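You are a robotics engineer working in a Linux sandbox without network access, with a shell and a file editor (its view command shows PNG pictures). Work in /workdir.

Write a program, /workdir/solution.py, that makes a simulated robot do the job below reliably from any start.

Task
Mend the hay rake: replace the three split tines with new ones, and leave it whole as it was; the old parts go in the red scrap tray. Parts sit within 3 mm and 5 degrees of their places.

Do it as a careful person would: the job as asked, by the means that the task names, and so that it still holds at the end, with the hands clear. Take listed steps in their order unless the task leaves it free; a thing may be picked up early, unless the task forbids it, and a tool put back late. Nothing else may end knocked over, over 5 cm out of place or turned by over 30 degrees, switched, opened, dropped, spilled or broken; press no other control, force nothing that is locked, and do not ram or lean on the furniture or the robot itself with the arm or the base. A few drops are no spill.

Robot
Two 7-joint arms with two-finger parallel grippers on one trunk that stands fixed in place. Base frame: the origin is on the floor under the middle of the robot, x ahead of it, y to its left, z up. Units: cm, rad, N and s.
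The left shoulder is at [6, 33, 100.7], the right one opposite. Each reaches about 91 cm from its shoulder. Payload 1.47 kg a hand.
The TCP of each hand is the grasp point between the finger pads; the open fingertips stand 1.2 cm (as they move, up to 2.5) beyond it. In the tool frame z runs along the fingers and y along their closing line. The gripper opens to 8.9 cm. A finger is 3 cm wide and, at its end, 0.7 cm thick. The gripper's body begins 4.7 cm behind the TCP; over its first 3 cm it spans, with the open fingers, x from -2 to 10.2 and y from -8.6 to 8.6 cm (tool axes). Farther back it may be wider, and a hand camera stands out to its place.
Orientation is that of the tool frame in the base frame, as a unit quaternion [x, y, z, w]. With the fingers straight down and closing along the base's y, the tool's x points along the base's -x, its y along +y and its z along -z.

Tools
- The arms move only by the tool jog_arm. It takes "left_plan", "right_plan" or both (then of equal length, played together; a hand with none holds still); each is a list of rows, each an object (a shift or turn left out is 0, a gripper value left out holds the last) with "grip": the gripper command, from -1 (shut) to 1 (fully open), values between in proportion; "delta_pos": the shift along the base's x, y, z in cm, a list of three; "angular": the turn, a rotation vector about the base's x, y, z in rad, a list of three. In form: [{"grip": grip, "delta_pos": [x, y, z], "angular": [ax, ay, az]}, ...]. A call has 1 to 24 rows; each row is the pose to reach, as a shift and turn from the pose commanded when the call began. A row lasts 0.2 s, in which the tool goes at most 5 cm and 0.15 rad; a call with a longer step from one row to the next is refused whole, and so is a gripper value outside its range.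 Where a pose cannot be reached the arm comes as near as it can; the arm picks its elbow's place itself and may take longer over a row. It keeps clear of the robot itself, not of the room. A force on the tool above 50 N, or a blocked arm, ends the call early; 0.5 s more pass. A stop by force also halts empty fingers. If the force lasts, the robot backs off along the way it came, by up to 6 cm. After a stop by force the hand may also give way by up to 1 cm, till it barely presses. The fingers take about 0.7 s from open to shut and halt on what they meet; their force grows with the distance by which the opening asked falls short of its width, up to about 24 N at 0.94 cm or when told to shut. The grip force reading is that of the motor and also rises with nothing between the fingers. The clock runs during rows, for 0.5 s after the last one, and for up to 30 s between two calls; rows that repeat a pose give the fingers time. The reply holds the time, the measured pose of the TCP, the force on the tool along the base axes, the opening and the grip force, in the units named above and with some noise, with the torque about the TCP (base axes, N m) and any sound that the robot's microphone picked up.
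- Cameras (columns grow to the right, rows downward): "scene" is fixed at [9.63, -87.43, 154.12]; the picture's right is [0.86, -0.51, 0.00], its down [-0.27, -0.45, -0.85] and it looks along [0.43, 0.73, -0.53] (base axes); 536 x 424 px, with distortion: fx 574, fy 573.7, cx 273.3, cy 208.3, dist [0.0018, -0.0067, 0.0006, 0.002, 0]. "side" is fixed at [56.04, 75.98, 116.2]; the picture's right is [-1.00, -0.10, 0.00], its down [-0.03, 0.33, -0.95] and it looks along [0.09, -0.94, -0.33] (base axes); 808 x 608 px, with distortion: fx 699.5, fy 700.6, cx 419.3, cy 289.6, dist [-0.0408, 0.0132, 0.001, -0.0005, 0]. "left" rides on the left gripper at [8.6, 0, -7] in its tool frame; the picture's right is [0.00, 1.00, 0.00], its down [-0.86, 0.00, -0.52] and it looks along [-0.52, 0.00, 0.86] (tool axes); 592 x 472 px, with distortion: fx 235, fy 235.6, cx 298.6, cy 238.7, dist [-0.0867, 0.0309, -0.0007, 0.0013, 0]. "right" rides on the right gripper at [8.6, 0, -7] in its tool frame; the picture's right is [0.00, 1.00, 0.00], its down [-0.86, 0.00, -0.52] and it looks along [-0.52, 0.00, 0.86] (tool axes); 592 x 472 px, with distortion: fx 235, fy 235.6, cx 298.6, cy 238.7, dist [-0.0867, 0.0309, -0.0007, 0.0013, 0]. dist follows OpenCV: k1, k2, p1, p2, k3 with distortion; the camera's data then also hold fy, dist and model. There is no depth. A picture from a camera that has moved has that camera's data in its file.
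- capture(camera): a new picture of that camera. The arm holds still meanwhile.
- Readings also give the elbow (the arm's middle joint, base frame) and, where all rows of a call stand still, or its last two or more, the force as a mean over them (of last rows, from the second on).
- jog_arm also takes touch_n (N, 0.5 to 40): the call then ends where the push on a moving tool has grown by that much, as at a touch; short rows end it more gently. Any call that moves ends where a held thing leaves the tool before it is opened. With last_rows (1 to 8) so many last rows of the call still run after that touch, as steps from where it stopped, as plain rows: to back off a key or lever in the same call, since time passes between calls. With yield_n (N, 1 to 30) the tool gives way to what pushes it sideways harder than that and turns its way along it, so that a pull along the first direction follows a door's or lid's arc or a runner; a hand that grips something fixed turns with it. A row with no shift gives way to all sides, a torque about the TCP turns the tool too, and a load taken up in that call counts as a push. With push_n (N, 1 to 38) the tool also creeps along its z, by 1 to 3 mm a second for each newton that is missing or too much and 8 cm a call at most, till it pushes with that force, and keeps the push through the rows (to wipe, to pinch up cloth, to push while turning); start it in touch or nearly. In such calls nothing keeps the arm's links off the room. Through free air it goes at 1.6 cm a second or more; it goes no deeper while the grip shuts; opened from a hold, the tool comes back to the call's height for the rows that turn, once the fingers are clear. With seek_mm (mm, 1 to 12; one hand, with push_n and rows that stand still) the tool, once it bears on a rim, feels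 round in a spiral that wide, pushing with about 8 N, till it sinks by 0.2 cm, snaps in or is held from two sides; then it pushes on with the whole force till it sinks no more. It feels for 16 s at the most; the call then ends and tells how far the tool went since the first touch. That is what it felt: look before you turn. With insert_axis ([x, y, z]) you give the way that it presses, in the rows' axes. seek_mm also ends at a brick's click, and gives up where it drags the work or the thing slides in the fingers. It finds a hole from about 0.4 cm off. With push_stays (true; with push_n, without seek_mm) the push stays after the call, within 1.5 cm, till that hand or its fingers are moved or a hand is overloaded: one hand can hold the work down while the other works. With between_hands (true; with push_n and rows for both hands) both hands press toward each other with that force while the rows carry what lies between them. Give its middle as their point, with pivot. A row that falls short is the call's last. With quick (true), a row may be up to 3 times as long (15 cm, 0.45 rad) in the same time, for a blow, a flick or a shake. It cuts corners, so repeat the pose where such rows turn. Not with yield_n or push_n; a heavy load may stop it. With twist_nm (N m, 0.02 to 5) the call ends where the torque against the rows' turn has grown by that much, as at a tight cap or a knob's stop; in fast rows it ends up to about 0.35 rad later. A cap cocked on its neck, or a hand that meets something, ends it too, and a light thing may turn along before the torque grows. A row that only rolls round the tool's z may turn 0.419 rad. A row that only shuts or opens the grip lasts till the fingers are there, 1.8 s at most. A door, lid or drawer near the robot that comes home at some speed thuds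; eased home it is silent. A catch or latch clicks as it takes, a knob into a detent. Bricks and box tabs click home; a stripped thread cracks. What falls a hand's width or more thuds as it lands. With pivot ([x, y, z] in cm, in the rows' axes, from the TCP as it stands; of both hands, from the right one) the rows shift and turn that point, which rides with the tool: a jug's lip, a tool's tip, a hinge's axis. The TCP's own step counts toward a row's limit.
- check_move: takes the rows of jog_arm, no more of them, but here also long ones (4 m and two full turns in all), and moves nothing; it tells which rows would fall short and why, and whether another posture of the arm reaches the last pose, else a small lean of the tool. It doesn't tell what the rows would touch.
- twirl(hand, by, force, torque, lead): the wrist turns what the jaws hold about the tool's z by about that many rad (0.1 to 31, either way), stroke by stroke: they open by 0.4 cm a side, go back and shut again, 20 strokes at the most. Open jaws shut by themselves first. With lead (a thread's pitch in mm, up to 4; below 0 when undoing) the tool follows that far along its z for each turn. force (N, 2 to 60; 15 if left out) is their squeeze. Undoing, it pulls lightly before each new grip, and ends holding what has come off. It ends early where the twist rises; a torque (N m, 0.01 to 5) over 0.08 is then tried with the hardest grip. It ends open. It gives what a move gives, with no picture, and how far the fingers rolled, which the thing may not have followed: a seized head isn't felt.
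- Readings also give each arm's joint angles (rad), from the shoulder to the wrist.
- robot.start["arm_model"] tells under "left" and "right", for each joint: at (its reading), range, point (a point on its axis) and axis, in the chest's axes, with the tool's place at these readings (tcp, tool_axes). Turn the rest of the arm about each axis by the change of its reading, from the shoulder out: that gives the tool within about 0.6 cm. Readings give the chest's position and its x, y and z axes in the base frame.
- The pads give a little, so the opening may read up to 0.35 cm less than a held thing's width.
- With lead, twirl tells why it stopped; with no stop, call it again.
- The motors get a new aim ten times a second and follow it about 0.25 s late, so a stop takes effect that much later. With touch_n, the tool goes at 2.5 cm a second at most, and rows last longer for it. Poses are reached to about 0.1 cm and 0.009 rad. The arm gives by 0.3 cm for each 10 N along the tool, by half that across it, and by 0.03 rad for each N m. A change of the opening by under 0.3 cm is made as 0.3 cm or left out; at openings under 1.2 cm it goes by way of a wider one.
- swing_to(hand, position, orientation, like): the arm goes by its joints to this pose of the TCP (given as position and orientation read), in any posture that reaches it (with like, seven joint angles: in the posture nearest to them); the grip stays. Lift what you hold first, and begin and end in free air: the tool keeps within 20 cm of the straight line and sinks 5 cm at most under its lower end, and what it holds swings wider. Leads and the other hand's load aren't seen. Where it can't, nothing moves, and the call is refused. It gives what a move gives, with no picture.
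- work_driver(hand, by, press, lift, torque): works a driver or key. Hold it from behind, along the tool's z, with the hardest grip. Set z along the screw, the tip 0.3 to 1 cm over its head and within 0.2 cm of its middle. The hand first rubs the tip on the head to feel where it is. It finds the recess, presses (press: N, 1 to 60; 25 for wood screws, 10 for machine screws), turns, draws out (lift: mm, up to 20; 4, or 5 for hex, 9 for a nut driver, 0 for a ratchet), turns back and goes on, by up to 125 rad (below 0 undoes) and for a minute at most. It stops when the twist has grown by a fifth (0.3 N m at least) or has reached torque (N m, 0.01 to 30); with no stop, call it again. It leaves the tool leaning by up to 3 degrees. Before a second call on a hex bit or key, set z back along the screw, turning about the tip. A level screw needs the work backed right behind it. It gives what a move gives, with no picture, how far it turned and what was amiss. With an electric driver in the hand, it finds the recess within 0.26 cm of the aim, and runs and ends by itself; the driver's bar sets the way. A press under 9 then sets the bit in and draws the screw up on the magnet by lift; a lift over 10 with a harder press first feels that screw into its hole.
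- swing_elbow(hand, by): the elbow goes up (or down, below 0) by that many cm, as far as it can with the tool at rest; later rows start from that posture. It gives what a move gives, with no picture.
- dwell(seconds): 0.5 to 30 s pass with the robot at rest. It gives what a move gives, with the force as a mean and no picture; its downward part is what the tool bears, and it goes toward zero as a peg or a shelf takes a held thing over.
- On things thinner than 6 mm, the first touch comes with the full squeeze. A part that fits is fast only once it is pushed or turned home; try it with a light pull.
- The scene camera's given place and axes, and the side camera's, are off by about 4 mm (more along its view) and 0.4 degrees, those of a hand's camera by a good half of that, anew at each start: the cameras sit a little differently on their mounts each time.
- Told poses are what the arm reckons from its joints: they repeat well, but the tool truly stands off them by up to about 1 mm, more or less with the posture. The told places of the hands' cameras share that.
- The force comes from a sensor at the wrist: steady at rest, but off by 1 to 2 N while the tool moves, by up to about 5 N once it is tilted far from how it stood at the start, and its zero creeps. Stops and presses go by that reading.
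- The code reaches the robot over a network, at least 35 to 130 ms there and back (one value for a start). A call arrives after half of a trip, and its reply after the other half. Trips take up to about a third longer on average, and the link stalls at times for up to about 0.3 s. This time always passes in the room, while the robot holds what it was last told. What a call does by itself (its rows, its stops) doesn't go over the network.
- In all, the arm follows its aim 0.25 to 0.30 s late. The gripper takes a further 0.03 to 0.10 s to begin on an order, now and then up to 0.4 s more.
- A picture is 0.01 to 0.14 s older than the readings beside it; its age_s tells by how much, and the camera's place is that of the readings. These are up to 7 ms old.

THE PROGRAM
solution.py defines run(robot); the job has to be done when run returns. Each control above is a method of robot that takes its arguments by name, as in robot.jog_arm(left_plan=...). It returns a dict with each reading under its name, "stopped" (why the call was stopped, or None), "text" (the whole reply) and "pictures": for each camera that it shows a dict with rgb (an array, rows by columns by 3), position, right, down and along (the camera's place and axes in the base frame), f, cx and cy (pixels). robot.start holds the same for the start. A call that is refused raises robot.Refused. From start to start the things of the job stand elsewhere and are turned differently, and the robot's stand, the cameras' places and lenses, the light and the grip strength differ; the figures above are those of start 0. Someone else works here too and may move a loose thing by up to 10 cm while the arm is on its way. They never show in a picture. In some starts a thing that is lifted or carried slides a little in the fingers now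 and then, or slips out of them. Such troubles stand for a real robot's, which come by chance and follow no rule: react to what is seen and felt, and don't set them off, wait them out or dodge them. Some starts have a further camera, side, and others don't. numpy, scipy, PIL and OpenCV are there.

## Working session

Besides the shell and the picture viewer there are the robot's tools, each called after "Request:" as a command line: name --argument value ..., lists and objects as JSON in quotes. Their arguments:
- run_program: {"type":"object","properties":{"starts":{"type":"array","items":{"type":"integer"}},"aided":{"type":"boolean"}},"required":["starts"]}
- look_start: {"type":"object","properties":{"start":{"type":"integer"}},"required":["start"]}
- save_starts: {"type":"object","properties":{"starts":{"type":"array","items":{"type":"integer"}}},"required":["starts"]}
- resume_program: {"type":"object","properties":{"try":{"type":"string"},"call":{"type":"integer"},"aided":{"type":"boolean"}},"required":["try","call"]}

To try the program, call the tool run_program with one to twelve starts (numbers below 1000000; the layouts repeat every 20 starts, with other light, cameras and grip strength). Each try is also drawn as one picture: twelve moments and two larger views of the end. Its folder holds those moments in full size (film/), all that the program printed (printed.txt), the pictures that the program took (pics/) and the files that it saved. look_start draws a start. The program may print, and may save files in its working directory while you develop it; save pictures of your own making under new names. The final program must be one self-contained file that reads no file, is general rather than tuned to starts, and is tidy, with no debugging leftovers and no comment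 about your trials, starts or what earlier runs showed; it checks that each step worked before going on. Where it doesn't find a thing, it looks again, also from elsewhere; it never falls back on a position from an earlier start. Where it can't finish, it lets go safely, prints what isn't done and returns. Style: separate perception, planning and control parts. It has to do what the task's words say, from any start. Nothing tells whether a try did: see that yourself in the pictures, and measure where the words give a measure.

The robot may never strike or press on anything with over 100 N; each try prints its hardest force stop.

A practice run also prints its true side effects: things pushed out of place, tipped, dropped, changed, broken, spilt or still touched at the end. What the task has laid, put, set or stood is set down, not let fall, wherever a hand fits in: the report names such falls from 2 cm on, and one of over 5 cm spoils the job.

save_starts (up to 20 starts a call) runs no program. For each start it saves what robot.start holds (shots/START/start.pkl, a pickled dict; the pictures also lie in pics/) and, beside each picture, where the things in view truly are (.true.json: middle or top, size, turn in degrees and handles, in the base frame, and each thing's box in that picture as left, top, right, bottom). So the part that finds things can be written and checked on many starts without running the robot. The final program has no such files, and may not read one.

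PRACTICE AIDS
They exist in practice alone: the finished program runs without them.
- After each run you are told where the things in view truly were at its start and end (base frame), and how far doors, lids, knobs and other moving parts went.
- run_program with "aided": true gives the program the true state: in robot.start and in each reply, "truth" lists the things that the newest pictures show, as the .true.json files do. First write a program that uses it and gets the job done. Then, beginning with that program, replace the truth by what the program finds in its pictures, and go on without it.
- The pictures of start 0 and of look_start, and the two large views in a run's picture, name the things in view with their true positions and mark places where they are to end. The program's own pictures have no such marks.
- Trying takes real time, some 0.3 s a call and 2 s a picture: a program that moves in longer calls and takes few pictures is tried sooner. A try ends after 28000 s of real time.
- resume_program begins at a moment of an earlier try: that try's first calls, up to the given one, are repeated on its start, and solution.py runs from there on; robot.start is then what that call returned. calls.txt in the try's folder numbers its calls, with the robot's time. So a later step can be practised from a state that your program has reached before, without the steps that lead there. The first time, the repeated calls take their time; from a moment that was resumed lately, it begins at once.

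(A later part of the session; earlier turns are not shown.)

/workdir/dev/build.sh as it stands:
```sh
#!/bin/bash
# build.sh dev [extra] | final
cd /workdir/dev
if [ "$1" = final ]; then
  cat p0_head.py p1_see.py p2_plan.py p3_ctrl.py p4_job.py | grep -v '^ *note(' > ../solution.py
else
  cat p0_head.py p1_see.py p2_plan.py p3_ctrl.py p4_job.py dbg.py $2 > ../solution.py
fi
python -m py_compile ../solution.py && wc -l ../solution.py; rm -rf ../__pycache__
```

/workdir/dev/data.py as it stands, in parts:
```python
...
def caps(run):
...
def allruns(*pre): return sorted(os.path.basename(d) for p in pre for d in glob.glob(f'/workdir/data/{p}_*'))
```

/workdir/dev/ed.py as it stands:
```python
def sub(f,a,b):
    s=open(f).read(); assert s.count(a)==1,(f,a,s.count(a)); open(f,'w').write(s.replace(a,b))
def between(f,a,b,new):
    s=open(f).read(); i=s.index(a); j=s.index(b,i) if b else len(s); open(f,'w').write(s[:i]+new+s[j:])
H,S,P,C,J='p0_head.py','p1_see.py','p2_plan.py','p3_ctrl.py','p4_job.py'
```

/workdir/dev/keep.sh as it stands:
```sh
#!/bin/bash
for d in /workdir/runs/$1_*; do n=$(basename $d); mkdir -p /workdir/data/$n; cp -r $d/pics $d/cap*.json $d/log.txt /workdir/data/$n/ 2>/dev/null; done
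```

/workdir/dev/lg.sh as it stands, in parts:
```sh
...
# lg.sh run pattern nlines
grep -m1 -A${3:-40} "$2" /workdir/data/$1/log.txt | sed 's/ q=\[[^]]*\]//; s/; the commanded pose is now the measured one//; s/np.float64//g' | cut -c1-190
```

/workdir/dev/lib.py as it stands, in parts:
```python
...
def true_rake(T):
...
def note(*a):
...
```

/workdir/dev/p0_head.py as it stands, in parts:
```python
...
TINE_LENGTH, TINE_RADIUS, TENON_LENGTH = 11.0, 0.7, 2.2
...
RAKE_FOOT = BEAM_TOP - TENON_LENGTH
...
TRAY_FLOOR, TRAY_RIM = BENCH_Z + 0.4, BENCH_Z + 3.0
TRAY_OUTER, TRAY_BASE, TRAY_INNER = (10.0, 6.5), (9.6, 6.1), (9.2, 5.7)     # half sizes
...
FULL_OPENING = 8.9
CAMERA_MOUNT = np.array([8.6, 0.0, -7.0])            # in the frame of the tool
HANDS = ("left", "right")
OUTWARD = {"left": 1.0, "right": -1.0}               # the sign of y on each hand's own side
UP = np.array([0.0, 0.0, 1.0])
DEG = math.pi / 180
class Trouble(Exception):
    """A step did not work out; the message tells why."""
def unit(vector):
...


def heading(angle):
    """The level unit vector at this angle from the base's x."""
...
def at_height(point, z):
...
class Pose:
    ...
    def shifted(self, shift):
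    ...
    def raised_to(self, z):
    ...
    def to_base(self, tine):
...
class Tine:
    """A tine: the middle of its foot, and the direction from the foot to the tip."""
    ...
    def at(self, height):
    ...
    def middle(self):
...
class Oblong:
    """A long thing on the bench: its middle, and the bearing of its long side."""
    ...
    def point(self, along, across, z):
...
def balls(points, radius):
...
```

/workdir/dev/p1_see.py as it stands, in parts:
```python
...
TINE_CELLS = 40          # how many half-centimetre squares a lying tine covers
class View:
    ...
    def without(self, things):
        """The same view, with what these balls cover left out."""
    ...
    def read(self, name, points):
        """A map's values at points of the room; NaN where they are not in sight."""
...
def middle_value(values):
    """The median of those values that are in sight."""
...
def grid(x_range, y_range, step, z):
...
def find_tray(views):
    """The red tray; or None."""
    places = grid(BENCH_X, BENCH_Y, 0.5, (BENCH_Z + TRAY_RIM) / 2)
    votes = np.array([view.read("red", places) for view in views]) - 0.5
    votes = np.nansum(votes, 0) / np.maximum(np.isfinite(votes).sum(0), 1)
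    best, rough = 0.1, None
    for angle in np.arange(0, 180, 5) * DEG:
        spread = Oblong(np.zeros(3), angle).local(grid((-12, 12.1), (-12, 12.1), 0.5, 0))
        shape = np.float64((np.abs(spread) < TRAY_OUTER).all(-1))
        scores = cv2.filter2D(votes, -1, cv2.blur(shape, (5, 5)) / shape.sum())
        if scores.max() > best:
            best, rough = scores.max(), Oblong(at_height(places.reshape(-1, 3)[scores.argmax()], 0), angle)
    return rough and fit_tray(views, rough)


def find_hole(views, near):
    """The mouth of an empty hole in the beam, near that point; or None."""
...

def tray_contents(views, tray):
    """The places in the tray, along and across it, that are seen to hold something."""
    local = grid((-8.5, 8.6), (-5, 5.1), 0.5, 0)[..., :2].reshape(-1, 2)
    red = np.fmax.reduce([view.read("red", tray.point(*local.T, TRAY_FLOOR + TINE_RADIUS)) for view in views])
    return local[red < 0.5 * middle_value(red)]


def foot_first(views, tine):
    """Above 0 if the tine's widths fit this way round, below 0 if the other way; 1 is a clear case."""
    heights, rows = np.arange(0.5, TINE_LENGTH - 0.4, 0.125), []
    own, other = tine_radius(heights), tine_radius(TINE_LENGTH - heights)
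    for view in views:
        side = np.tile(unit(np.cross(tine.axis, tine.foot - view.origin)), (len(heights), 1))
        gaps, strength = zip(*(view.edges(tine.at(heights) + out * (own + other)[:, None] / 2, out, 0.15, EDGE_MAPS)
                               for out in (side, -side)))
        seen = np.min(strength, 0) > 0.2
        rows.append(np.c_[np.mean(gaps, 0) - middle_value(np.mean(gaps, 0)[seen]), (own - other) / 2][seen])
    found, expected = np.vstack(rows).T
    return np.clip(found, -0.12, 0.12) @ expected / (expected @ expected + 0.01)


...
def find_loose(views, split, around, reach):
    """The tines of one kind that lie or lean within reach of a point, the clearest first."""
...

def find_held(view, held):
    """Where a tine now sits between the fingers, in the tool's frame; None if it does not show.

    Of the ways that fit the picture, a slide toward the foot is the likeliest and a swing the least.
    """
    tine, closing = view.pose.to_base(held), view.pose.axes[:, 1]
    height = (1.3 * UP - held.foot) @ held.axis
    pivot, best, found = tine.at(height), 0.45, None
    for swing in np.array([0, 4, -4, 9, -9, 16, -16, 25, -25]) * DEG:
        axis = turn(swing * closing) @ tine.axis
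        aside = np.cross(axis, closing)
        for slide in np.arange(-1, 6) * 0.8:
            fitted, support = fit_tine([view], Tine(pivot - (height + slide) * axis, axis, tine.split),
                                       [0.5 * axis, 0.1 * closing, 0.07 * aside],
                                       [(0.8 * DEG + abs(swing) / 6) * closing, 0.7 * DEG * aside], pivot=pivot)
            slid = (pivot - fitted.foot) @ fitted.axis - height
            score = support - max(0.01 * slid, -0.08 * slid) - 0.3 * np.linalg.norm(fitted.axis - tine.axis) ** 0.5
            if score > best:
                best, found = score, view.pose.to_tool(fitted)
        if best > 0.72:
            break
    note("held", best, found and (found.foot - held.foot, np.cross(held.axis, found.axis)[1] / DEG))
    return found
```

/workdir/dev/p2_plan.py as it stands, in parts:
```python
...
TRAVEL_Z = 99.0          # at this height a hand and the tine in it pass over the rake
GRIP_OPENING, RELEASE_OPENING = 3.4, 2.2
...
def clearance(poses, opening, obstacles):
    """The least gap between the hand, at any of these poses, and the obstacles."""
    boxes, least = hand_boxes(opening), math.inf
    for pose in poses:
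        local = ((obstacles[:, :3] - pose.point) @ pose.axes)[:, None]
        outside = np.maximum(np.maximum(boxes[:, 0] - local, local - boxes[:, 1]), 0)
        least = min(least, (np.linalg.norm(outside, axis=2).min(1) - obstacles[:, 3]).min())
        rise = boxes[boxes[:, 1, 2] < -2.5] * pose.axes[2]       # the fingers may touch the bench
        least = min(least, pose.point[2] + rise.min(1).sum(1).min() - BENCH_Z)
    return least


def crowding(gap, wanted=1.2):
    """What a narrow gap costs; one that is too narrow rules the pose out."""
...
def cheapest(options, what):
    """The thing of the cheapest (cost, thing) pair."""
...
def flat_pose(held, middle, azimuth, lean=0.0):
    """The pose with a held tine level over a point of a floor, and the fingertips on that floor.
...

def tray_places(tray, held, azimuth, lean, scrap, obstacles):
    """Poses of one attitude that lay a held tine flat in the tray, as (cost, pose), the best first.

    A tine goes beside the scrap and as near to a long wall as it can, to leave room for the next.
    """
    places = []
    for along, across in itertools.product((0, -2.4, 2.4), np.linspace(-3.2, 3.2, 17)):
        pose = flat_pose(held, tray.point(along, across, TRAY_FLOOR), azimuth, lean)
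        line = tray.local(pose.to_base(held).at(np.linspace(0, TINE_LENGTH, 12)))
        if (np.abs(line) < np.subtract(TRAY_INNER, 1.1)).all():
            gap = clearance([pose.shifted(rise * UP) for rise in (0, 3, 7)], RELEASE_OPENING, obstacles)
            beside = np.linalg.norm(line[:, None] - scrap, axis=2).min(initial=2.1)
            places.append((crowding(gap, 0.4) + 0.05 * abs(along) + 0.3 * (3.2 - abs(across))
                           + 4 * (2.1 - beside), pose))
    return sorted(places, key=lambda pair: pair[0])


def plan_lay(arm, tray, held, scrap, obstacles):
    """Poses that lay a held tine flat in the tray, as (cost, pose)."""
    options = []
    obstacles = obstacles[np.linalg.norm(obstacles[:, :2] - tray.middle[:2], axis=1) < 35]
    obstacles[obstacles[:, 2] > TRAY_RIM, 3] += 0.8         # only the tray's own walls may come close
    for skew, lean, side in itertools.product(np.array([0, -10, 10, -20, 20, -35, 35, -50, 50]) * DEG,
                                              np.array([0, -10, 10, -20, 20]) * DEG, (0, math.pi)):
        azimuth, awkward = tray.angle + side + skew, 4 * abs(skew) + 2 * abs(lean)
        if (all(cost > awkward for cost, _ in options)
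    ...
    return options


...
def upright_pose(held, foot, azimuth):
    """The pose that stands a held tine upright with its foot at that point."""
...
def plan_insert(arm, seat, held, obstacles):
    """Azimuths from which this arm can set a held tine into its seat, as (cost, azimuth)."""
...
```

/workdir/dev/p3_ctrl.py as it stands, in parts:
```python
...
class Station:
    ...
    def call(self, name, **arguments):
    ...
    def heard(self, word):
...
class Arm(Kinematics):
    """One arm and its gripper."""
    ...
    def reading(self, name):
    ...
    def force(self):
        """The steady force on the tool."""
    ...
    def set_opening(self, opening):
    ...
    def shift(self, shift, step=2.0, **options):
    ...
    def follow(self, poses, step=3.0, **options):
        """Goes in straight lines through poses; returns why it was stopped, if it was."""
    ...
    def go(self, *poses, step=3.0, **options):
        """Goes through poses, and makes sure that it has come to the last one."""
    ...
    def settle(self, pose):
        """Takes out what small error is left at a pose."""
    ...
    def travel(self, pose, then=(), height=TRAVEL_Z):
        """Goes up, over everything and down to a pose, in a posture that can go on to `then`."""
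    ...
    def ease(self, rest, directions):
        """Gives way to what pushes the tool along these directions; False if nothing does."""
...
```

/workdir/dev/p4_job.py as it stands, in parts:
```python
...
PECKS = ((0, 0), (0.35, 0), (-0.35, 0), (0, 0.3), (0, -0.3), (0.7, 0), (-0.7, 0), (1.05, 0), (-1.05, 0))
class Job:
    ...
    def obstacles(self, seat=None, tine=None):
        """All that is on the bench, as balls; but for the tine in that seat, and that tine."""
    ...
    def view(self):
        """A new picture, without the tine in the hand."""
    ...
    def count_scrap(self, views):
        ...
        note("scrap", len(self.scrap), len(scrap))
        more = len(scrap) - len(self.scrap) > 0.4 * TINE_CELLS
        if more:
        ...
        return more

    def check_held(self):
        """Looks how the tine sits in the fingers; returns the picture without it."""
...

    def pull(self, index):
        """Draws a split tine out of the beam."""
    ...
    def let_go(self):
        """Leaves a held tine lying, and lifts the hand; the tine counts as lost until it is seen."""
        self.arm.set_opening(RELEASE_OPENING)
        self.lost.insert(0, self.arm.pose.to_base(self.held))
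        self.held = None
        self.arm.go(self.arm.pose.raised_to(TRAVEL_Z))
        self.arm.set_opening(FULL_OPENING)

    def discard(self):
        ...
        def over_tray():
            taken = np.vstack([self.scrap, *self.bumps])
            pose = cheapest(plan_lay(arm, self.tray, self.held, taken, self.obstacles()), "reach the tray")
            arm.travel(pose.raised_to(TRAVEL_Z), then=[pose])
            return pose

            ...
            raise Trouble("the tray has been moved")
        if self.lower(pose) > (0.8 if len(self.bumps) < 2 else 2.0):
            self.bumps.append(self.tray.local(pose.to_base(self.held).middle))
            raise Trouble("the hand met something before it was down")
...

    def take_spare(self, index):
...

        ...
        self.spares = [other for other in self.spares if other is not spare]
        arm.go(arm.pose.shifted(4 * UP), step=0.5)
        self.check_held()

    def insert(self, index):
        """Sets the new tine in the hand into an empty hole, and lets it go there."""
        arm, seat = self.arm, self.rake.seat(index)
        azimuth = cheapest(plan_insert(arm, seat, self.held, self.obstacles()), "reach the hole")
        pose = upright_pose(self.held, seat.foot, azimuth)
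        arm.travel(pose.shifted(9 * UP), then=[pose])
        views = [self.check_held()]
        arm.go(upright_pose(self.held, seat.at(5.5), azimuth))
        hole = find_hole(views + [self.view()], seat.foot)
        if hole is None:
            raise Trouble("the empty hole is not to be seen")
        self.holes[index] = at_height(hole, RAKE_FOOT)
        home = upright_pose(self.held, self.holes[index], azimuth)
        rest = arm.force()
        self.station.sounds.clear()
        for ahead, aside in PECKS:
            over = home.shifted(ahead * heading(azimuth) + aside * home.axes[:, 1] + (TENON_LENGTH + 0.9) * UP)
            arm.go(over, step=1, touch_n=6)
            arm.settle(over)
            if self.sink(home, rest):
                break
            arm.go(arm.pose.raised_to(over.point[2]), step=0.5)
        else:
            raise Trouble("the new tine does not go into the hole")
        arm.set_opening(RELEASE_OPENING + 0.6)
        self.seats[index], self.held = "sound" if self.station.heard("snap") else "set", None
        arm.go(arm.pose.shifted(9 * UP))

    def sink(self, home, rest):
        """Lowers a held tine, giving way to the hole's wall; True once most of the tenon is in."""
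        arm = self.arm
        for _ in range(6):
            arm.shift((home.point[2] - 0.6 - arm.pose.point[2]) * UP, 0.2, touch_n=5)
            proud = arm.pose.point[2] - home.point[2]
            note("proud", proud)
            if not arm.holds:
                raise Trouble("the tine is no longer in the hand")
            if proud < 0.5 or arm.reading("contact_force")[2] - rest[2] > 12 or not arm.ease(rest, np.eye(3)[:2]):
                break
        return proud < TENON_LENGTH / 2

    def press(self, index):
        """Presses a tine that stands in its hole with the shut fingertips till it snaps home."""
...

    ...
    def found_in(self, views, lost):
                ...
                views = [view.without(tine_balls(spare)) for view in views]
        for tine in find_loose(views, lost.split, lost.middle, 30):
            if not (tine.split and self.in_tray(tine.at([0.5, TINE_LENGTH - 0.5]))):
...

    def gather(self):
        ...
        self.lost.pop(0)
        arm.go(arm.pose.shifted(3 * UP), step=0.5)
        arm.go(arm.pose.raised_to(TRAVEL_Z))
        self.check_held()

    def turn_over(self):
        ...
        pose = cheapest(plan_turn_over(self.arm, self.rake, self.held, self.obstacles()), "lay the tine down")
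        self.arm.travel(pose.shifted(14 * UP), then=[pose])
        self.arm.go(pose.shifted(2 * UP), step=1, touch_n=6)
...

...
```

```bash
cd /workdir && grep -B9 -A26 -m1 "left the tool" data/009_start43/log.txt | grep -v '^spare\|^seat' | sed 's/ q=\[[^]]*\]//; s/; the commanded pose is now the measured one//; s/np.float64//g' | cut -c1-170
```

```text
   #185 cap left 38 
   #186 jog l t=279.8 p=[67.38, 44.76, 82.38] F=[-0.2, 0.0, 0.3] w=3.39 g=0.1  
   #187 jog l t=281.4 p=[67.38, 44.76, 82.37] F=[-0.1, 0.0, 0.4] w=1.39 g=28.0  
   #188 jog l t=283.6 p=[67.36, 44.77, 86.44] F=[-0.3, 0.0, 0.2] w=1.39 g=27.8  
   #189 cap left 39 INHAND [0.08 0.01 2.04] tilt 0
held 0.83 (array([ 0.16, -0.01, -0.04]), (1.2207829879524388))
STEP ('insert', 2)
plan reach the hole 0.26
   #191 jog l t=287.8 p=[53.87, 14.11, 98.99] F=[-0.2, 0.1, 0.7] w=0.0 g=22.5 stopped in row 17 (left hand): the held thing left the tool ['heard: thud']
TROUBLE the left hand did not get there (stopped in row 17 (left hand): the held thing left the tool)
   #192 jog l t=289.4 p=[53.88, 14.11, 99.0] F=[-0.1, 0.2, 0.5] w=2.2 g=0.0  
   #193 jog l t=290.3 p=[53.88, 14.12, 99.0] F=[-0.2, 0.3, 0.5] w=2.2 g=0.1  
STEP ('search', Tine(foot=array([53.83, 14.07, 91.46]), axis=array([0., 0., 1.]), split=False))
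plan look there 0.76
   #195 jog l t=292.4 p=[50.63, 5.5, 99.02] F=[-0.3, 0.3, 0.4] w=2.2 g=0.1  
   #196 jog l t=294.2 p=[50.63, 5.52, 99.02] F=[-0.1, 0.1, 0.5] w=8.87 g=0.0  
   #197 cap left 40 
   #199 jog l t=296.1 p=[55.46, 14.3, 98.96] F=[-0.1, 0.2, 0.4] w=8.87 g=0.0  
   #200 cap left 41 
   #202 jog l t=298.0 p=[48.28, 21.43, 99.02] F=[-0.1, 0.3, 0.6] w=8.87 g=0.0  
   #203 cap left 42 
tray 0.75 [ 0.16 -0.18 -0.  ]
loose? 0.88 0.98 [58.81  9.81 74.74] [ 0.02 -1.   -0.  ] 0.97
loose? 0.8 0.98 [58.75  9.8  74.87] [ 0.03 -1.   -0.02] 0.97
loose? 0.76 0.98 [58.73  9.76 74.89] [ 0.05 -1.   -0.05] 0.96
loose? 0.76 0.98 [58.75  9.8  74.86] [ 0.03 -1.   -0.02] 0.97
loose? 0.74 0.74 [58.16  9.25 75.89] [ 0.22 -0.91 -0.36] 0.61
STEP ('gather',)
plan grip the fallen tine 2.67
   #205 jog l t=304.1 p=[38.03, 43.96, 108.02] F=[-0.3, 0.0, 0.7] w=8.87 g=0.0  
```

```bash
cd /workdir/dev && python - <<'E'
from ed import *
# --- lay
between(P,'def tray_places(','def plan_lay(','''def tray_places(tray, held, azimuth, lean, scrap, obstacles):
    """Poses of one attitude that lay a held tine flat in the tray, as (cost, pose), the best first.

    A tine goes clear of the scrap and as far into a corner as it can, to leave room for the next.
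    """
    places = []
    for along, across in itertools.product((-2.5, 0, 2.5), np.linspace(-3.2, 3.2, 17)):
        pose = flat_pose(held, tray.point(along, across, TRAY_FLOOR), azimuth, lean)
        tine = pose.to_base(held)
        line = tine.at(np.linspace(0, TINE_LENGTH, 12))
        if (np.abs(tray.local(line)) < np.subtract(TRAY_INNER, 1.1)).all():
            gap = clearance([pose.shifted(rise * UP) for rise in (0, 3, 7)], RELEASE_OPENING, obstacles)
            beside = np.linalg.norm(line[:, None, :2] - scrap[:, :2], axis=2).min(initial=1.2)
            places.append((crowding(gap, 0.4) + 4 * max(0.0, 0.6 - clearance([pose], 2 * TINE_RADIUS, scrap))
                           + 1.5 * (1.2 - beside) + 0.3 * (3.2 - abs(across))
                           + 0.05 * (2.5 + along * tray.along @ tine.axis), pose))
    return sorted(places, key=lambda pair: pair[0])


''')
sub(P,'- obstacles[:, 3]).min())','- obstacles[:, 3]).min(initial=least))')
between(S,'def tray_contents(','def foot_first(','''def tray_contents(views, tray):
    """The places in the tray, along and across it, that are seen to hold something."""
    local = grid((-8.75, 8.8), (-5.25, 5.3), 0.5, 0)[..., :2].reshape(-1, 2)
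    red = np.fmax.reduce([view.read("red", tray.point(*local.T, TRAY_FLOOR + 1)) for view in views])
    return local[red < 0.5 * middle_value(red)]


''')
sub(J,'''            taken = np.vstack([self.scrap, *self.bumps])
            pose = cheapest(plan_lay(arm, self.tray, self.held, taken, self.obstacles()), "reach the tray")
            arm.travel(pose.raised_to(TRAVEL_Z), then=[pose])''','''            scrap = balls(self.tray.point(*np.vstack([self.scrap, *self.bumps]).T, TRAY_FLOOR + 0.9), 0.4)
            pose = cheapest(plan_lay(arm, self.tray, self.held, scrap, self.obstacles()), "reach the tray")
            self.carry(pose.raised_to(TRAVEL_Z), pose)''')
sub(J,'''(0.8 if len(self.bumps) < 2 else 2.0):
            self.bumps.append(self.tray.local(pose.to_base(self.held).middle))''','''(0.8 if len(self.bumps) < 2 else 3.2):
            self.bumps.append(self.tray.local(pose.point))''')
sub(J,'> 0.4 * TINE_CELLS','> 0.3 * TINE_CELLS')
sub(J,'''        self.arm.set_opening(RELEASE_OPENING)
        self.lost.insert(0, self.arm.pose.to_base(self.held))
        self.held = None
''','''        self.arm.set_opening(RELEASE_OPENING)
        self.lost.insert(0, self.arm.pose.to_base(self.held))
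        self.held = None
        self.station.call("dwell", seconds=1.5)             # it comes to rest between the fingers
        self.arm.shift(2 * UP, 0.4)
''')
sub(J,'''    def pull(self, index):''','''    def carry(self, pose, then):
        """Travels to a pose with the held tine clear of the rake, however far it hangs down."""
        height = RAKE_FOOT + TINE_LENGTH + np.linalg.norm(self.held.foot) + 3
        self.arm.travel(pose, [then], max(TRAVEL_Z, height))

    def pull(self, index):''')
sub(J,'''        arm.go(arm.pose.shifted(4 * UP), step=0.5)
        self.check_held()

    def insert''','''        self.lift()

    def insert''')
sub(J,'''        arm.go(arm.pose.shifted(3 * UP), step=0.5)
        arm.go(arm.pose.raised_to(TRAVEL_Z))
        self.check_held()
''','''        self.lift()
''')
sub(J,'''    def carry(self''','''    def lift(self):
        self.arm.go(self.arm.pose.shifted(3 * UP), step=0.5)
        self.arm.go(self.arm.pose.shifted(5 * UP), step=1.5)
        self.check_held()

    def carry(self''')
sub(J,'self.arm.travel(pose.shifted(14 * UP), then=[pose])','self.carry(pose.shifted(14 * UP), pose)')
between(J,'    def insert(','    def press(','''    def insert(self, index):
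        """Sets the new tine in the hand into an empty hole, and lets it go there."""
        arm, seat = self.arm, self.rake.seat(index)
        azimuth = cheapest(plan_insert(arm, seat, self.held, self.obstacles()), "reach the hole")
        pose = upright_pose(self.held, seat.foot, azimuth)
        self.carry(pose.shifted(10 * UP), pose)
        views = [self.check_held()]
        arm.go(upright_pose(self.held, seat.at(6), azimuth), step=1, touch_n=5)
        hole = find_hole(views + [self.view()], seat.foot)
        if hole is None:
            raise Trouble("the empty hole is not to be seen")
        self.holes[index] = at_height(hole, RAKE_FOOT)
        self.station.sounds.clear()
        self.peck(self.holes[index], azimuth)
        arm.set_opening(RELEASE_OPENING + 0.6)
        self.seats[index], self.held = "sound" if self.station.heard("snap") else "set", None
        arm.go(arm.pose.shifted(9 * UP))

    def peck(self, foot, azimuth):
        """Tries the held tine at a hole and round it till it sinks in.

        Where its foot meets the beam instead, the height of that touch tells how far it juts out.
        """
        arm, pecks, rest = self.arm, list(PECKS), self.arm.force()
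        for _ in PECKS:
            aim = Oblong(foot, azimuth).point(*pecks[0], RAKE_FOOT)
            home = upright_pose(self.held, aim, azimuth)
            over = home.shifted((TENON_LENGTH + 1.5) * UP)
            if not arm.follow([over], step=1, touch_n=4):
                arm.settle(over)
            proud = self.sink(home, rest)
            if proud < 1.3:
                return
            arm.shift(2.5 * UP, 0.5)
            if abs(proud - TENON_LENGTH) > 0.4:
                self.held = lengthened(self.held, proud - TENON_LENGTH)
            else:
                pecks.pop(0)
        raise Trouble("the new tine does not go into the hole")

    def sink(self, home, rest):
        """Lowers a held tine, giving way to the hole's wall; returns how far above home it stops."""
        arm = self.arm
        for push in (3, 5, 5, 5, 5, 5):
            arm.shift((home.point[2] - 0.6 - arm.pose.point[2]) * UP, 0.2, touch_n=push)
            proud = arm.pose.point[2] - home.point[2]
            note("proud", proud)
            if not arm.holds:
                raise Trouble("the tine is no longer in the hand")
            if proud < 0.5 or arm.reading("contact_force")[2] - rest[2] > 12:
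                break
            if not arm.ease(rest, np.eye(3)[:2]) and push > 3:
                break
        return proud

''')
sub(S,'def find_held(','''def lengthened(held, extra):
    """A held tine that juts out farther than it seemed: its foot lies on the same line of sight."""
    sight = held.foot - CAMERA_MOUNT
    foot = held.foot + sight * extra / max(-sight @ held.axis, 0.6 * np.linalg.norm(sight))
    return Tine(foot, unit(held.at((PAD_MIDDLE - held.foot) @ held.axis) - foot), held.split)


def find_held(''')
sub(S,'(1.3 * UP - held.foot)','(PAD_MIDDLE - held.foot)')
sub(H,'''CAMERA_MOUNT = np.array([8.6, 0.0, -7.0])            # in the frame of the tool
''','''CAMERA_MOUNT = np.array([8.6, 0.0, -7.0])            # in the frame of the tool
PAD_MIDDLE = np.array([0.0, 0.0, 1.3])               # where shut fingers bear on a tine
''')
# --- search
sub(J,'''        for tine in find_loose(views, lost.split, lost.middle, 30):''','''        else:
            inside = self.tray.point(*np.mgrid[-8:9:2, -4:5:2].reshape(2, -1), TRAY_RIM - 1)
            views = [view.without(balls(inside, 1.5)) for view in views]
        for tine in find_loose(views, lost.split, lost.middle, 30):''')
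E
cat > drop.py <<'E'

# ---- fault injection (development only)
import random
_jog = Arm.jog
DROP = dict(left=None, rng=None, count=0, armed=True)
def jog(arm, rows, **options):
    if DROP['rng'] is None:
        DROP['rng'] = random.Random(int(arm.station.robot.start['pictures']['left']['rgb'].sum()) + SEED)
    rng = DROP['rng']
    if not arm.holds:
        DROP['left'] = None
        return _jog(arm, rows, **options)
    if DROP['left'] is None:
        DROP['left'] = rng.uniform(*SPAN) if DROP['armed'] else 1e9
    P = np.array([r.get('delta_pos', [0, 0, 0]) for r in rows]); d = np.cumsum(np.linalg.norm(np.diff(np.vstack([[0, 0, 0], P]), axis=0), axis=1))
    if d[-1] < DROP['left'] or options:
        DROP['left'] -= d[-1] * (not options)
        return _jog(arm, rows, **options)
    r = int(np.searchsorted(d, DROP['left'])); DROP['left'] = None; DROP['armed'] = False
    rows = [dict(x) for x in (rows + [rows[-1]] * 3)[:r + 3]]
    for x in rows[max(r - 1, 0):]: x['grip'] = -0.5
    _jog(arm, rows); note('DROPPED', arm.pose.point); _jog(arm, [{'grip': -1}] * 3)
    return 'injected: the held thing left the tool'
Arm.jog = jog
def arming(name, on):
    f = getattr(Job, name)
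    def g(self, *a):
        DROP['armed'] = on; return f(self, *a)
    setattr(Job, name, g)
SEED, SPAN = 0, (6, 52)
arming('pull', True); arming('take_spare', True); arming('gather', False); arming('peck', False)
E
./build.sh dev drop.py
```

```text
1715 ../solution.py
```

Request:
run_program --starts '[51,53,60,64,68,72]' --aided true

```text
start 51: the program ran to its end; ended at 872 s after 653 calls; force stops 0; side effects: rake split was dropped, not set down; rake split was dropped, not set down; picture: runs/010_start51/film.png
truly, at the start (base frame, cm): ash tine middle [42.4, 25.3, 82.5], turned -85.0 degrees; ash tine middle [51.0, 41.1, 80.3], turned -89.0 degrees; ash tine middle [43.3, 14.1, 82.5], turned -85.0 degrees; ash tine middle [43.8, 8.5, 82.5], turned -85.0 degrees; ash tine middle [44.2, 3.0, 82.5], turned -85.0 degrees; ash tine middle [51.1, 36.1, 80.3], turned -89.0 degrees; ash tine middle [51.2, 31.1, 80.3], turned -89.0 degrees; ash tine middle [45.6, -13.8, 82.5], turned -85.0 degrees; ash tine middle [46.1, -19.4, 82.5], turned -85.0 degrees; split tine middle [42.8, 19.7, 82.5], turned -85.0 degrees; split tine middle [44.7, -2.6, 82.5], turned -85.0 degrees; split tine middle [45.1, -8.2, 82.5], turned -85.0 degrees; red scrap tray top [58.1, -26.0, 74.4], turned -85.0 degrees; red scrap tray middle [58.1, -26.0, 75.5], turned -85.0 degrees; tine block middle [51.1, 36.1, 75.5], turned -89.0 degrees
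truly, at the end (base frame, cm): ash tine middle [42.4, 25.3, 82.5], turned -85.0 degrees; ash tine middle [61.3, 15.0, 74.7], turned -21.0 degrees; ash tine middle [43.3, 14.1, 82.5], turned -85.0 degrees; ash tine middle [43.8, 8.5, 82.5], turned -85.0 degrees; ash tine middle [44.2, 3.0, 82.5], turned -85.0 degrees; ash tine middle [42.8, 19.7, 82.5], turned -93.0 degrees; ash tine middle [52.9, 1.8, 74.7], turned 34.0 degrees; ash tine middle [45.6, -13.8, 82.5], turned -85.0 degrees; ash tine middle [46.1, -19.4, 82.5], turned -85.0 degrees; split tine middle [60.8, 6.7, 74.7], turned 163.0 degrees; split tine middle [55.5, -28.9, 75.1], turned 5.0 degrees; split tine middle [59.9, -21.7, 75.1], turned -40.0 degrees; red scrap tray top [58.1, -26.0, 74.4], turned -85.0 degrees; tine block middle [51.1, 36.1, 75.5], turned -89.0 degrees; red scrap tray middle [58.1, -26.0, 75.5], turned -85.0 degrees
discard: the right hand did not get there (injected: the held thing left the tool)
discard: the right hand did not get there (injected: the held thing left the tool)
gather: there is no way to grip the fallen tine
discard: the right hand did not get there (injected: the held thing left the tool)
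discard: the right hand did not get there (injected: the held thing left the tool)
search: a fallen tine is not to be seen
search: a fallen tine is not to be seen
gather: the fallen tine is not where it seemed
discard: the right hand did not get there (injected: the held thing left the tool)
gather: there is no way to grip the fallen tine
gather: there is no way to grip the fallen tine
gather: there is no way to grip the fallen tine
gather: there is no way to grip the fallen tine
search: there is no way to look there
search: a fallen tine is not to be seen
search: there is no way to look there
insert: the left hand did not get there (injected: the held thing left the tool)
take_spare: the new tine is not where it was
insert: the left hand did not get there (injected: the held thing left the tool)
insert: the left hand did not get there (injected: the held thing left the tool)
insert: the left hand did not get there (injected: the held thing left the tool)
take_spare: there is no way to get a new tine
take_spare: there is no way to get a new tine
take_spare: there is no way to get a new tine
take_spare: there is no way to get a new tine
take_spare: there is no way to get a new tine
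take_spare: there is no way to get a new tine
take_spare: there is no way to get a new tine
Not done: hole 3 holds nothing; hole 4 holds nothing; only 2 of the split tines are in the tray

start 53: the program ran to its end; ended at 787 s after 626 calls; force stops 0; side effects: rake split was dropped, not set down; rake split was dropped, not set down; rake split was dropped, not set down; picture: runs/010_start53/film.png
truly, at the start (base frame, cm): ash tine middle [51.0, 36.6, 82.5], turned -89.0 degrees; ash tine middle [58.8, 45.1, 80.3], turned -52.0 degrees; ash tine middle [51.2, 25.4, 82.5], turned -89.0 degrees; ash tine middle [51.3, 19.8, 82.5], turned -89.0 degrees; ash tine middle [51.4, 14.2, 82.5], turned -89.0 degrees; ash tine middle [61.9, 41.2, 80.3], turned -52.0 degrees; ash tine middle [65.0, 37.2, 80.3], turned -52.0 degrees; ash tine middle [51.7, -2.5, 82.5], turned -89.0 degrees; ash tine middle [51.8, -8.1, 82.5], turned -89.0 degrees; split tine middle [51.1, 31.0, 82.5], turned -89.0 degrees; split tine middle [51.5, 8.6, 82.5], turned -89.0 degrees; split tine middle [51.6, 3.0, 82.5], turned -89.0 degrees; red scrap tray top [63.5, -15.5, 74.4], turned -89.0 degrees; tine block middle [61.9, 41.2, 75.5], turned -52.0 degrees; red scrap tray middle [63.5, -15.5, 75.5], turned -89.0 degrees
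truly, at the end (base frame, cm): ash tine middle [51.0, 36.6, 82.5], turned -89.0 degrees; ash tine middle [51.1, 31.0, 82.5], turned -126.0 degrees; ash tine middle [51.2, 25.4, 82.5], turned -89.0 degrees; ash tine middle [51.3, 19.8, 82.5], turned -89.0 degrees; ash tine middle [51.4, 14.2, 82.5], turned -89.0 degrees; ash tine middle [57.7, 22.5, 74.7], turned 173.0 degrees; ash tine middle [60.8, 20.2, 75.4], turned 73.0 degrees; ash tine middle [51.7, -2.5, 82.5], turned -89.0 degrees; ash tine middle [51.8, -8.1, 82.5], turned -89.0 degrees; split tine middle [58.9, 14.8, 74.7], turned 67.0 degrees; split tine middle [60.0, 5.4, 74.7], turned -93.0 degrees; split tine middle [65.2, -13.7, 75.1], turned 175.0 degrees; red scrap tray top [62.5, -15.5, 74.4], turned -89.0 degrees; tine block middle [61.9, 41.1, 75.5], turned -51.0 degrees
discard: the right hand did not get there (injected: the held thing left the tool)
gather: the fingers did not close on the tine
gather: there is no way to grip the fallen tine
discard: the right hand did not get there (injected: the held thing left the tool)
gather: there is no way to grip the fallen tine
gather: there is no way to grip the fallen tine
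discard: the right hand did not get there (injected: the held thing left the tool)
insert: the left hand did not get there (injected: the held thing left the tool)
insert: the left hand did not get there (injected: the held thing left the tool)
insert: the left hand did not get there (injected: the held thing left the tool)
insert: the left hand did not get there (injected: the held thing left the tool)
take_spare: there is no way to get a new tine
take_spare: there is no way to get a new tine
take_spare: there is no way to get a new tine
take_spare: there is no way to get a new tine
take_spare: there is no way to get a new tine
take_spare: there is no way to get a new tine
take_spare: there is no way to get a new tine
take_spare: there is no way to get a new tine
Not done: hole 3 holds nothing; hole 4 holds nothing; only 1 of the split tines are in the tray

start 60: the program ran to its end; ended at 514 s after 384 calls; force stops 0; side effects: tine scrap was pushed out of place; rake split was dropped, not set down; rake split was dropped, not set down; picture: runs/010_start60/film.png
truly, at the start (base frame, cm): ash tine middle [62.9, 19.7, 82.5], turned -94.0 degrees; ash tine middle [79.2, 21.6, 80.3], turned -78.0 degrees; ash tine middle [62.1, 8.5, 82.5], turned -94.0 degrees; ash tine middle [61.7, 2.9, 82.5], turned -94.0 degrees; ash tine middle [61.3, -2.6, 82.5], turned -94.0 degrees; ash tine middle [80.2, 16.7, 80.3], turned -78.0 degrees; ash tine middle [81.3, 11.8, 80.3], turned -78.0 degrees; ash tine middle [60.0, -19.4, 82.5], turned -94.0 degrees; ash tine middle [59.6, -25.0, 82.5], turned -94.0 degrees; split tine middle [62.5, 14.1, 82.5], turned -94.0 degrees; split tine middle [60.8, -8.2, 82.5], turned -94.0 degrees; split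 tine middle [60.4, -13.8, 82.5], turned -94.0 degrees; red scrap tray top [74.4, -15.7, 74.4], turned 98.0 degrees
truly, at the end (base frame, cm): ash tine middle [62.9, 19.7, 82.5], turned -94.0 degrees; ash tine middle [66.3, 0.1, 74.7], turned -31.0 degrees; ash tine middle [62.1, 8.5, 82.5], turned -94.0 degrees; ash tine middle [61.7, 2.9, 82.5], turned -94.0 degrees; ash tine middle [61.3, -2.6, 82.5], turned -94.0 degrees; ash tine middle [62.5, 14.1, 82.5], turned -104.0 degrees; ash tine middle [52.7, 15.6, 74.7], turned 102.0 degrees; ash tine middle [60.0, -19.4, 82.5], turned -94.0 degrees; ash tine middle [59.6, -25.0, 82.5], turned -94.0 degrees; split tine middle [85.4, -1.9, 74.7], turned -153.0 degrees; split tine middle [74.4, -11.3, 75.5], turned -172.0 degrees; split tine middle [75.7, -11.3, 75.3], turned -172.0 degrees; red scrap tray top [70.8, -15.4, 75.6], turned 98.0 degrees
discard: the right hand did not get there (injected: the held thing left the tool)
gather: the tine is no longer in the hand
discard: the right hand did not get there (injected: the held thing left the tool)
discard: the right hand did not get there (injected: the held thing left the tool)
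gather: there is no way to grip the fallen tine
gather: there is no way to grip the fallen tine
gather: there is no way to grip the fallen tine
take_spare: there is less room round the new tine than it seemed
insert: the left hand did not get there (injected: the held thing left the tool)
insert: the left hand did not get there (injected: the held thing left the tool)
take_spare: there is no way to get a new tine
take_spare: there is no way to get a new tine
take_spare: there is no way to get a new tine
take_spare: there is no way to get a new tine
take_spare: there is no way to get a new tine
take_spare: there is no way to get a new tine
take_spare: there is no way to get a new tine
take_spare: there is no way to get a new tine
Not done: hole 3 holds nothing; hole 4 holds nothing; only 2 of the split tines are in the tray

start 64: the program ran to its end; ended at 971 s after 666 calls; force stops 0; side effects: rake split was dropped, not set down; rake split was dropped, not set down; picture: runs/010_start64/film.png
truly, at the start (base frame, cm): ash tine middle [45.9, 24.7, 82.5], turned -93.0 degrees; ash tine middle [53.8, 40.9, 80.3], turned -75.0 degrees; ash tine middle [45.4, 13.5, 82.5], turned -93.0 degrees; ash tine middle [45.1, 8.0, 82.5], turned -93.0 degrees; ash tine middle [44.8, 2.4, 82.5], turned -93.0 degrees; ash tine middle [55.1, 36.1, 80.3], turned -75.0 degrees; ash tine middle [56.4, 31.3, 80.3], turned -75.0 degrees; ash tine middle [44.1, -14.4, 82.5], turned -93.0 degrees; ash tine middle [43.8, -20.0, 82.5], turned -93.0 degrees; split tine middle [45.6, 19.1, 82.5], turned -93.0 degrees; split tine middle [44.6, -3.2, 82.5], turned -93.0 degrees; split tine middle [44.3, -8.8, 82.5], turned -93.0 degrees; red scrap tray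 top [54.9, -28.1, 74.4], turned -93.0 degrees; tine block middle [55.1, 36.1, 75.5], turned -75.0 degrees; red scrap tray middle [54.9, -28.1, 75.5], turned -93.0 degrees
truly, at the end (base frame, cm): ash tine middle [45.9, 24.7, 82.5], turned -93.0 degrees; ash tine middle [45.6, 19.1, 82.5], turned -114.0 degrees; ash tine middle [45.4, 13.5, 82.5], turned -93.0 degrees; ash tine middle [45.1, 8.0, 82.5], turned -93.0 degrees; ash tine middle [44.8, 2.4, 82.5], turned -93.0 degrees; ash tine middle [44.6, -3.2, 82.5], turned 69.0 degrees; ash tine middle [69.1, 12.1, 74.7], turned 170.0 degrees; ash tine middle [44.1, -14.4, 82.5], turned -93.0 degrees; ash tine middle [43.8, -20.0, 82.5], turned -93.0 degrees; split tine middle [54.1, -25.5, 75.1], turned -2.0 degrees; split tine middle [57.8, -28.1, 75.1], turned 178.0 degrees; split tine middle [52.3, -32.1, 75.1], turned -158.0 degrees; red scrap tray top [54.9, -28.2, 74.4], turned -93.0 degrees; tine block middle [54.8, 36.1, 75.5], turned -74.0 degrees; red scrap tray middle [54.9, -28.2, 75.5], turned -93.0 degrees
discard: the right hand did not get there (injected: the held thing left the tool)
discard: the right hand did not get there (injected: the held thing left the tool)
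discard: the right hand did not get there (injected: the held thing left the tool)
discard: the right hand did not get there (injected: the held thing left the tool)
gather: there is no way to grip the fallen tine
search: a fallen tine is not to be seen
gather: there is no way to grip the fallen tine
gather: the fallen tine is not where it seemed
gather: there is no way to grip the fallen tine
gather: the fallen tine is not where it seemed
gather: there is no way to grip the fallen tine
insert: the left hand did not get there (injected: the held thing left the tool)
insert: the left hand did not get there (injected: the held thing left the tool)
insert: the left hand did not get there (injected: the held thing left the tool)
take_spare: the left hand did not get there (injected: the held thing left the tool)
insert: the left hand did not get there (injected: the held thing left the tool)
gather: there is no way to grip the fallen tine
gather: there is no way to grip the fallen tine
gather: there is no way to grip the fallen tine
gather: there is no way to grip the fallen tine
Not done: hole 3 holds nothing

start 68: the program ran to its end; ended at 894 s after 737 calls; force stops 0; side effects: rake split was dropped, not set down; rake split was dropped, not set down; picture: runs/010_start68/film.png
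truly, at the start (base frame, cm): ash tine middle [44.0, 21.6, 82.5], turned -92.0 degrees; ash tine middle [62.3, 21.2, 80.3], turned -76.0 degrees; ash tine middle [43.7, 10.4, 82.5], turned -92.0 degrees; ash tine middle [43.5, 4.8, 82.5], turned -92.0 degrees; ash tine middle [43.4, -0.8, 82.5], turned -92.0 degrees; ash tine middle [63.5, 16.4, 80.3], turned -76.0 degrees; ash tine middle [64.8, 11.6, 80.3], turned -76.0 degrees; ash tine middle [42.9, -17.6, 82.5], turned -92.0 degrees; ash tine middle [42.7, -23.2, 82.5], turned -92.0 degrees; split tine middle [43.8, 16.0, 82.5], turned -92.0 degrees; split tine middle [43.2, -6.4, 82.5], turned -92.0 degrees; split tine middle [43.0, -12.0, 82.5], turned -92.0 degrees; red scrap tray top [54.0, -31.1, 74.4], turned -92.0 degrees; tine block middle [63.5, 16.4, 75.5], turned -76.0 degrees; red scrap tray middle [54.0, -31.1, 75.5], turned -92.0 degrees
truly, at the end (base frame, cm): ash tine middle [44.0, 21.6, 82.5], turned -92.0 degrees; ash tine middle [72.5, 24.5, 74.7], turned -29.0 degrees; ash tine middle [43.7, 10.4, 82.5], turned -92.0 degrees; ash tine middle [43.5, 4.8, 82.5], turned -92.0 degrees; ash tine middle [43.4, -0.8, 82.5], turned -92.0 degrees; ash tine middle [50.1, 16.2, 77.0], turned -96.0 degrees; ash tine middle [58.3, 24.0, 74.7], turned 8.0 degrees; ash tine middle [42.9, -17.6, 82.5], turned -92.0 degrees; ash tine middle [42.7, -23.2, 82.5], turned -92.0 degrees; split tine middle [36.0, 12.7, 74.7], turned -161.0 degrees; split tine middle [57.3, -28.7, 75.1], turned 178.0 degrees; split tine middle [51.1, -27.9, 75.1], turned -180.0 degrees; red scrap tray top [54.0, -31.1, 74.4], turned -92.0 degrees; red scrap tray middle [54.0, -31.1, 75.5], turned -92.0 degrees
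discard: the right hand did not get there (injected: the held thing left the tool)
gather: there is no way to grip the fallen tine
discard: the right hand did not get there (injected: the held thing left the tool)
gather: the fallen tine is not where it seemed
gather: there is no way to grip the fallen tine
discard: the right hand did not get there (injected: the held thing left the tool)
discard: the right hand did not get there (injected: the held thing left the tool)
discard: the right hand did not get there (injected: the held thing left the tool)
gather: there is no way to grip the fallen tine
gather: the left arm finds no way there
search: the left arm finds no way there
search: a fallen tine is not to be seen
search: the right arm finds no way there
gather: there is no way to grip the fallen tine
search: a fallen tine is not to be seen
gather: the fallen tine is not where it seemed
insert: the left hand did not get there (injected: the held thing left the tool)
insert: the left hand did not get there (injected: the held thing left the tool)
take_spare: the left hand did not get there (injected: the held thing left the tool)
insert: the left hand did not get there (injected: the held thing left the tool)
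take_spare: the new tine is not where it was
take_spare: there is no way to get a new tine
take_spare: there is no way to get a new tine
take_spare: the new tine is not where it was
take_spare: there is no way to get a new tine
take_spare: the new tine is not where it was
take_spare: there is no way to get a new tine
take_spare: there is no way to get a new tine
take_spare: there is no way to get a new tine
take_spare: there is no way to get a new tine
take_spare: there is no way to get a new tine
take_spare: there is no way to get a new tine
Not done: hole 3 holds nothing; hole 4 holds nothing; hole 8 holds nothing; only 2 of the split tines are in the tray

start 72: the program ran to its end; ended at 968 s after 811 calls; force stops 0; side effects: rake split was dropped, not set down; rake split was dropped, not set down; rake split was dropped, not set down; picture: runs/010_start72/film.png
truly, at the start (base frame, cm): ash tine middle [50.0, 25.3, 82.5], turned -93.0 degrees; ash tine middle [59.9, 34.7, 80.3], turned -106.0 degrees; ash tine middle [49.5, 14.1, 82.5], turned -93.0 degrees; ash tine middle [49.3, 8.5, 82.5], turned -93.0 degrees; ash tine middle [49.0, 2.9, 82.5], turned -93.0 degrees; ash tine middle [58.6, 29.9, 80.3], turned -106.0 degrees; ash tine middle [57.2, 25.1, 80.3], turned -106.0 degrees; ash tine middle [48.3, -13.8, 82.5], turned -93.0 degrees; ash tine middle [48.0, -19.4, 82.5], turned -93.0 degrees; split tine middle [49.8, 19.7, 82.5], turned -93.0 degrees; split tine middle [48.8, -2.7, 82.5], turned -93.0 degrees; split tine middle [48.5, -8.3, 82.5], turned -93.0 degrees; red scrap tray top [59.2, -27.5, 74.4], turned -93.0 degrees; red scrap tray middle [59.2, -27.5, 75.5], turned -93.0 degrees; tine block middle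 [58.6, 29.9, 75.5], turned -106.0 degrees; hay rake leaflet middle [81.2, 13.5, 87.3], turned -90.0 degrees
truly, at the end (base frame, cm): ash tine middle [50.0, 25.3, 82.5], turned -93.0 degrees; ash tine middle [66.3, 28.9, 74.7], turned 6.0 degrees; ash tine middle [49.5, 14.1, 82.5], turned -93.0 degrees; ash tine middle [49.3, 8.5, 82.5], turned -93.0 degrees; ash tine middle [49.0, 2.9, 82.5], turned -93.0 degrees; ash tine middle [52.4, 22.4, 77.1], turned 60.0 degrees; ash tine middle [43.6, 26.3, 74.7], turned -114.0 degrees; ash tine middle [48.3, -13.8, 82.5], turned -93.0 degrees; ash tine middle [48.0, -19.4, 82.5], turned -93.0 degrees; split tine middle [37.8, 5.4, 74.7], turned -179.0 degrees; split tine middle [64.9, -20.7, 76.7], turned 50.0 degrees; split tine middle [43.0, -4.1, 74.7], turned -132.0 degrees; red scrap tray top [59.2, -27.5, 74.4], turned -93.0 degrees; tine block middle [58.6, 30.1, 75.5], turned -104.0 degrees; red scrap tray middle [59.2, -27.5, 75.5], turned -93.0 degrees
discard: the right hand did not get there (injected: the held thing left the tool)
discard: the right hand did not get there (injected: the held thing left the tool)
discard: the right hand did not get there (injected: the held thing left the tool)
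gather: there is no way to grip the fallen tine
gather: there is no way to grip the fallen tine
gather: the fallen tine is not where it seemed
gather: there is no way to grip the fallen tine
discard: the right hand did not get there (injected: the held thing left the tool)
turn_over: the right hand did not get there (injected: the held thing left the tool)
take_spare: the new tine is not where it was
insert: the left hand did not get there (injected: the held thing left the tool)
insert: the left hand did not get there (injected: the held thing left the tool)
take_spare: the new tine is not where it was
take_spare: the new tine is not where it was
insert: the left hand did not get there (injected: the held thing left the tool)
take_spare: there is no way to get a new tine
take_spare: there is no way to get a new tine
take_spare: there is no way to get a new tine
take_spare: there is no way to get a new tine
take_spare: there is no way to get a new tine
take_spare: there is no way to get a new tine
take_spare: there is no way to get a new tine
take_spare: there is no way to get a new tine
take_spare: there is no way to get a new tine
take_spare: there is no way to get a new tine
take_spare: there is no way to get a new tine
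take_spare: there is no way to get a new tine
Not done: hole 3 holds nothing; hole 4 holds nothing; hole 8 holds nothing; only 0 of the split tines are in the tray
```

```bash
cd /workdir && dev/keep.sh 010; cd dev; cat > t10.py <<'E'
from lib import *
def true_axis(t):
    h=t['foot_top_z'][1]-t['foot_top_z'][0]
    return heading((t['yaw']+90)*DEG)
def scene(run):
    C=caps(run); T0=[t for m in C[:6] for t in m['truth']]; rake=true_rake(T0); return C,rake
if __name__=='__main__':
  for run in allruns(*sys.argv[1:]):
    C,rake=scene(run); seen=[]; print(run,rake.middle[:2],end=' ')
    for m in C:
        for t in m['truth']:
            c=np.array(t.get('centre',t.get('top')))
            if t['name'] in('tine block','hay rake leaflet') or 'top' in t:
                if t['name'] not in [s for s in seen if isinstance(s,str)]: seen.append(t['name']); print(t['name'].split()[-1],rake.local(c).round(0),end=' ')
                if 'top' in t: tray=Oblong(at_height(c,0),t['yaw']*DEG)
    print(); seen=[]
    for k,m in enumerate(C):
        for t in m['truth']:
            if not t['name'].endswith(' tine'): continue
            c=np.array(t['centre']); h=m['camera']
            if t['tilt']>10 and np.linalg.norm(c-m['readings'][h+'_position'])>6 and all(np.linalg.norm(c-s)>1.5 for s in seen):
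                seen.append(c); inn=(np.abs(tray.local(c))<TRAY_OUTER).all()
                print('  ',k+1,t['name'][:3],rake.local(c).round(1).tolist(),'z',round(c[2]-74,1),'tilt',t['tilt'],'ang',round((t['yaw']+90-rake.angle/DEG+90)%180-90),'TRAY'*int(inn),end=';')
    print()
E
python t10.py 010
```

```text
010_start51 [44.22  2.96] tray [-30.  11.] block [32. 10.] leaflet [ 9. 30.] 
   16 spl [-25.9, 13.6] z 1.1 tilt 90 ang -45 TRAY;   34 spl [-6.2, -8.2] z 0.7 tilt 90 ang -76 ;   58 spl [0.0, -12.2] z 0.7 tilt 90 ang 0 ;   66 spl [-32.7, 8.6] z 1.1 tilt 90 ang 0 TRAY;   70 spl [2.9, 15.5] z 0.7 tilt 90 ang -18 ;   102 ash [-1.9, 8.6] z 0.7 tilt 90 ang 29 ;   121 ash [10.6, 18.0] z 0.7 tilt 90 ang -26 ;
010_start53 [51.4  14.22] tray [-30.  12.] block [27. 11.] leaflet [-1. 34.] 
   11 spl [-28.0, 13.6] z 1.1 tilt 90 ang -3 TRAY;   28 spl [-9.0, 8.4] z 0.7 tilt 90 ang 86 ;   40 spl [0.5, 7.5] z 0.7 tilt 90 ang 66 ;   58 ash [7.9, 7.8] z 0.7 tilt 90 ang -8 ;   70 ash [5.8, 9.5] z 1.4 tilt 101 ang 72 ;
010_start60 [61.26 -2.64] tray [-12.  14.] block [21. 17.] leaflet [ 7. 37.] 
   12 spl [-8.8, 17.0] z 1.1 tilt 90 ang 3 ;   16 spl [-7.7, 15.8] z 1.1 tilt 90 ang 7 TRAY;   21 spl [-7.7, 13.8] z 1.5 tilt 90 ang 12 TRAY;   36 spl [2.5, 24.0] z 0.7 tilt 90 ang 31 ;   53 ash [17.6, -9.9] z 0.7 tilt 90 ang -74 ;   65 ash [3.1, 4.8] z 0.7 tilt 90 ang -27 ;
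010_start64 [44.84  2.37] tray [-30.  11.] block [34.  9.] leaflet [-1. 33.] 
   16 spl [-34.1, 9.1] z 1.1 tilt 90 ang 25 TRAY;   26 spl [-29.8, 14.4] z 1.1 tilt 90 ang 1 TRAY;   35 spl [-2.3, 5.0] z 0.7 tilt 90 ang 17 ;   59 spl [-0.3, 9.9] z 0.7 tilt 90 ang 29 ;   78 spl [-27.4, 10.5] z 1.1 tilt 90 ang 1 TRAY;   88 ash [46.3, 3.5] z 0.7 tilt 90 ang 47 ;   100 ash [21.2, 5.1] z 1.5 tilt 79 ang -26 ;   123 ash [10.9, 23.8] z 0.7 tilt 90 ang -7 ;
010_start68 [43.36 -0.8 ] tray [-30.  12.] block [18. 20.] leaflet [-2. 39.] 
   11 spl [-26.9, 8.5] z 1.1 tilt 90 ang 2 TRAY;   23 spl [6.0, 24.7] z 0.7 tilt 90 ang 45 ;   39 spl [-27.5, 14.7] z 1.1 tilt 90 ang 0 TRAY;   55 spl [13.3, -7.7] z 0.7 tilt 90 ang 21 ;   90 ash [26.1, 28.4] z 0.7 tilt 90 ang -27 ;   96 ash [16.7, 5.9] z 3.1 tilt 59 ang 63 ;   107 ash [25.2, 14.2] z 0.7 tilt 90 ang 10 ;
010_start72 [49.02  2.92] tray [-30.  12.] block [27.  8.] leaflet [12. 32.] 
   22 spl [-7.3, -5.7] z 0.7 tilt 90 ang 51 ;   42 spl [-22.9, 16.9] z 2.7 tilt 69 ang 53 TRAY;   48 spl [2.0, -11.3] z 0.7 tilt 90 ang 4 ;   61 ash [26.7, 16.1] z 0.7 tilt 90 ang 9 ;   82 ash [19.6, 2.5] z 3.1 tilt 59 ang 63 ;   82 ash [23.1, -6.5] z 0.7 tilt 90 ang 69 ;
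```

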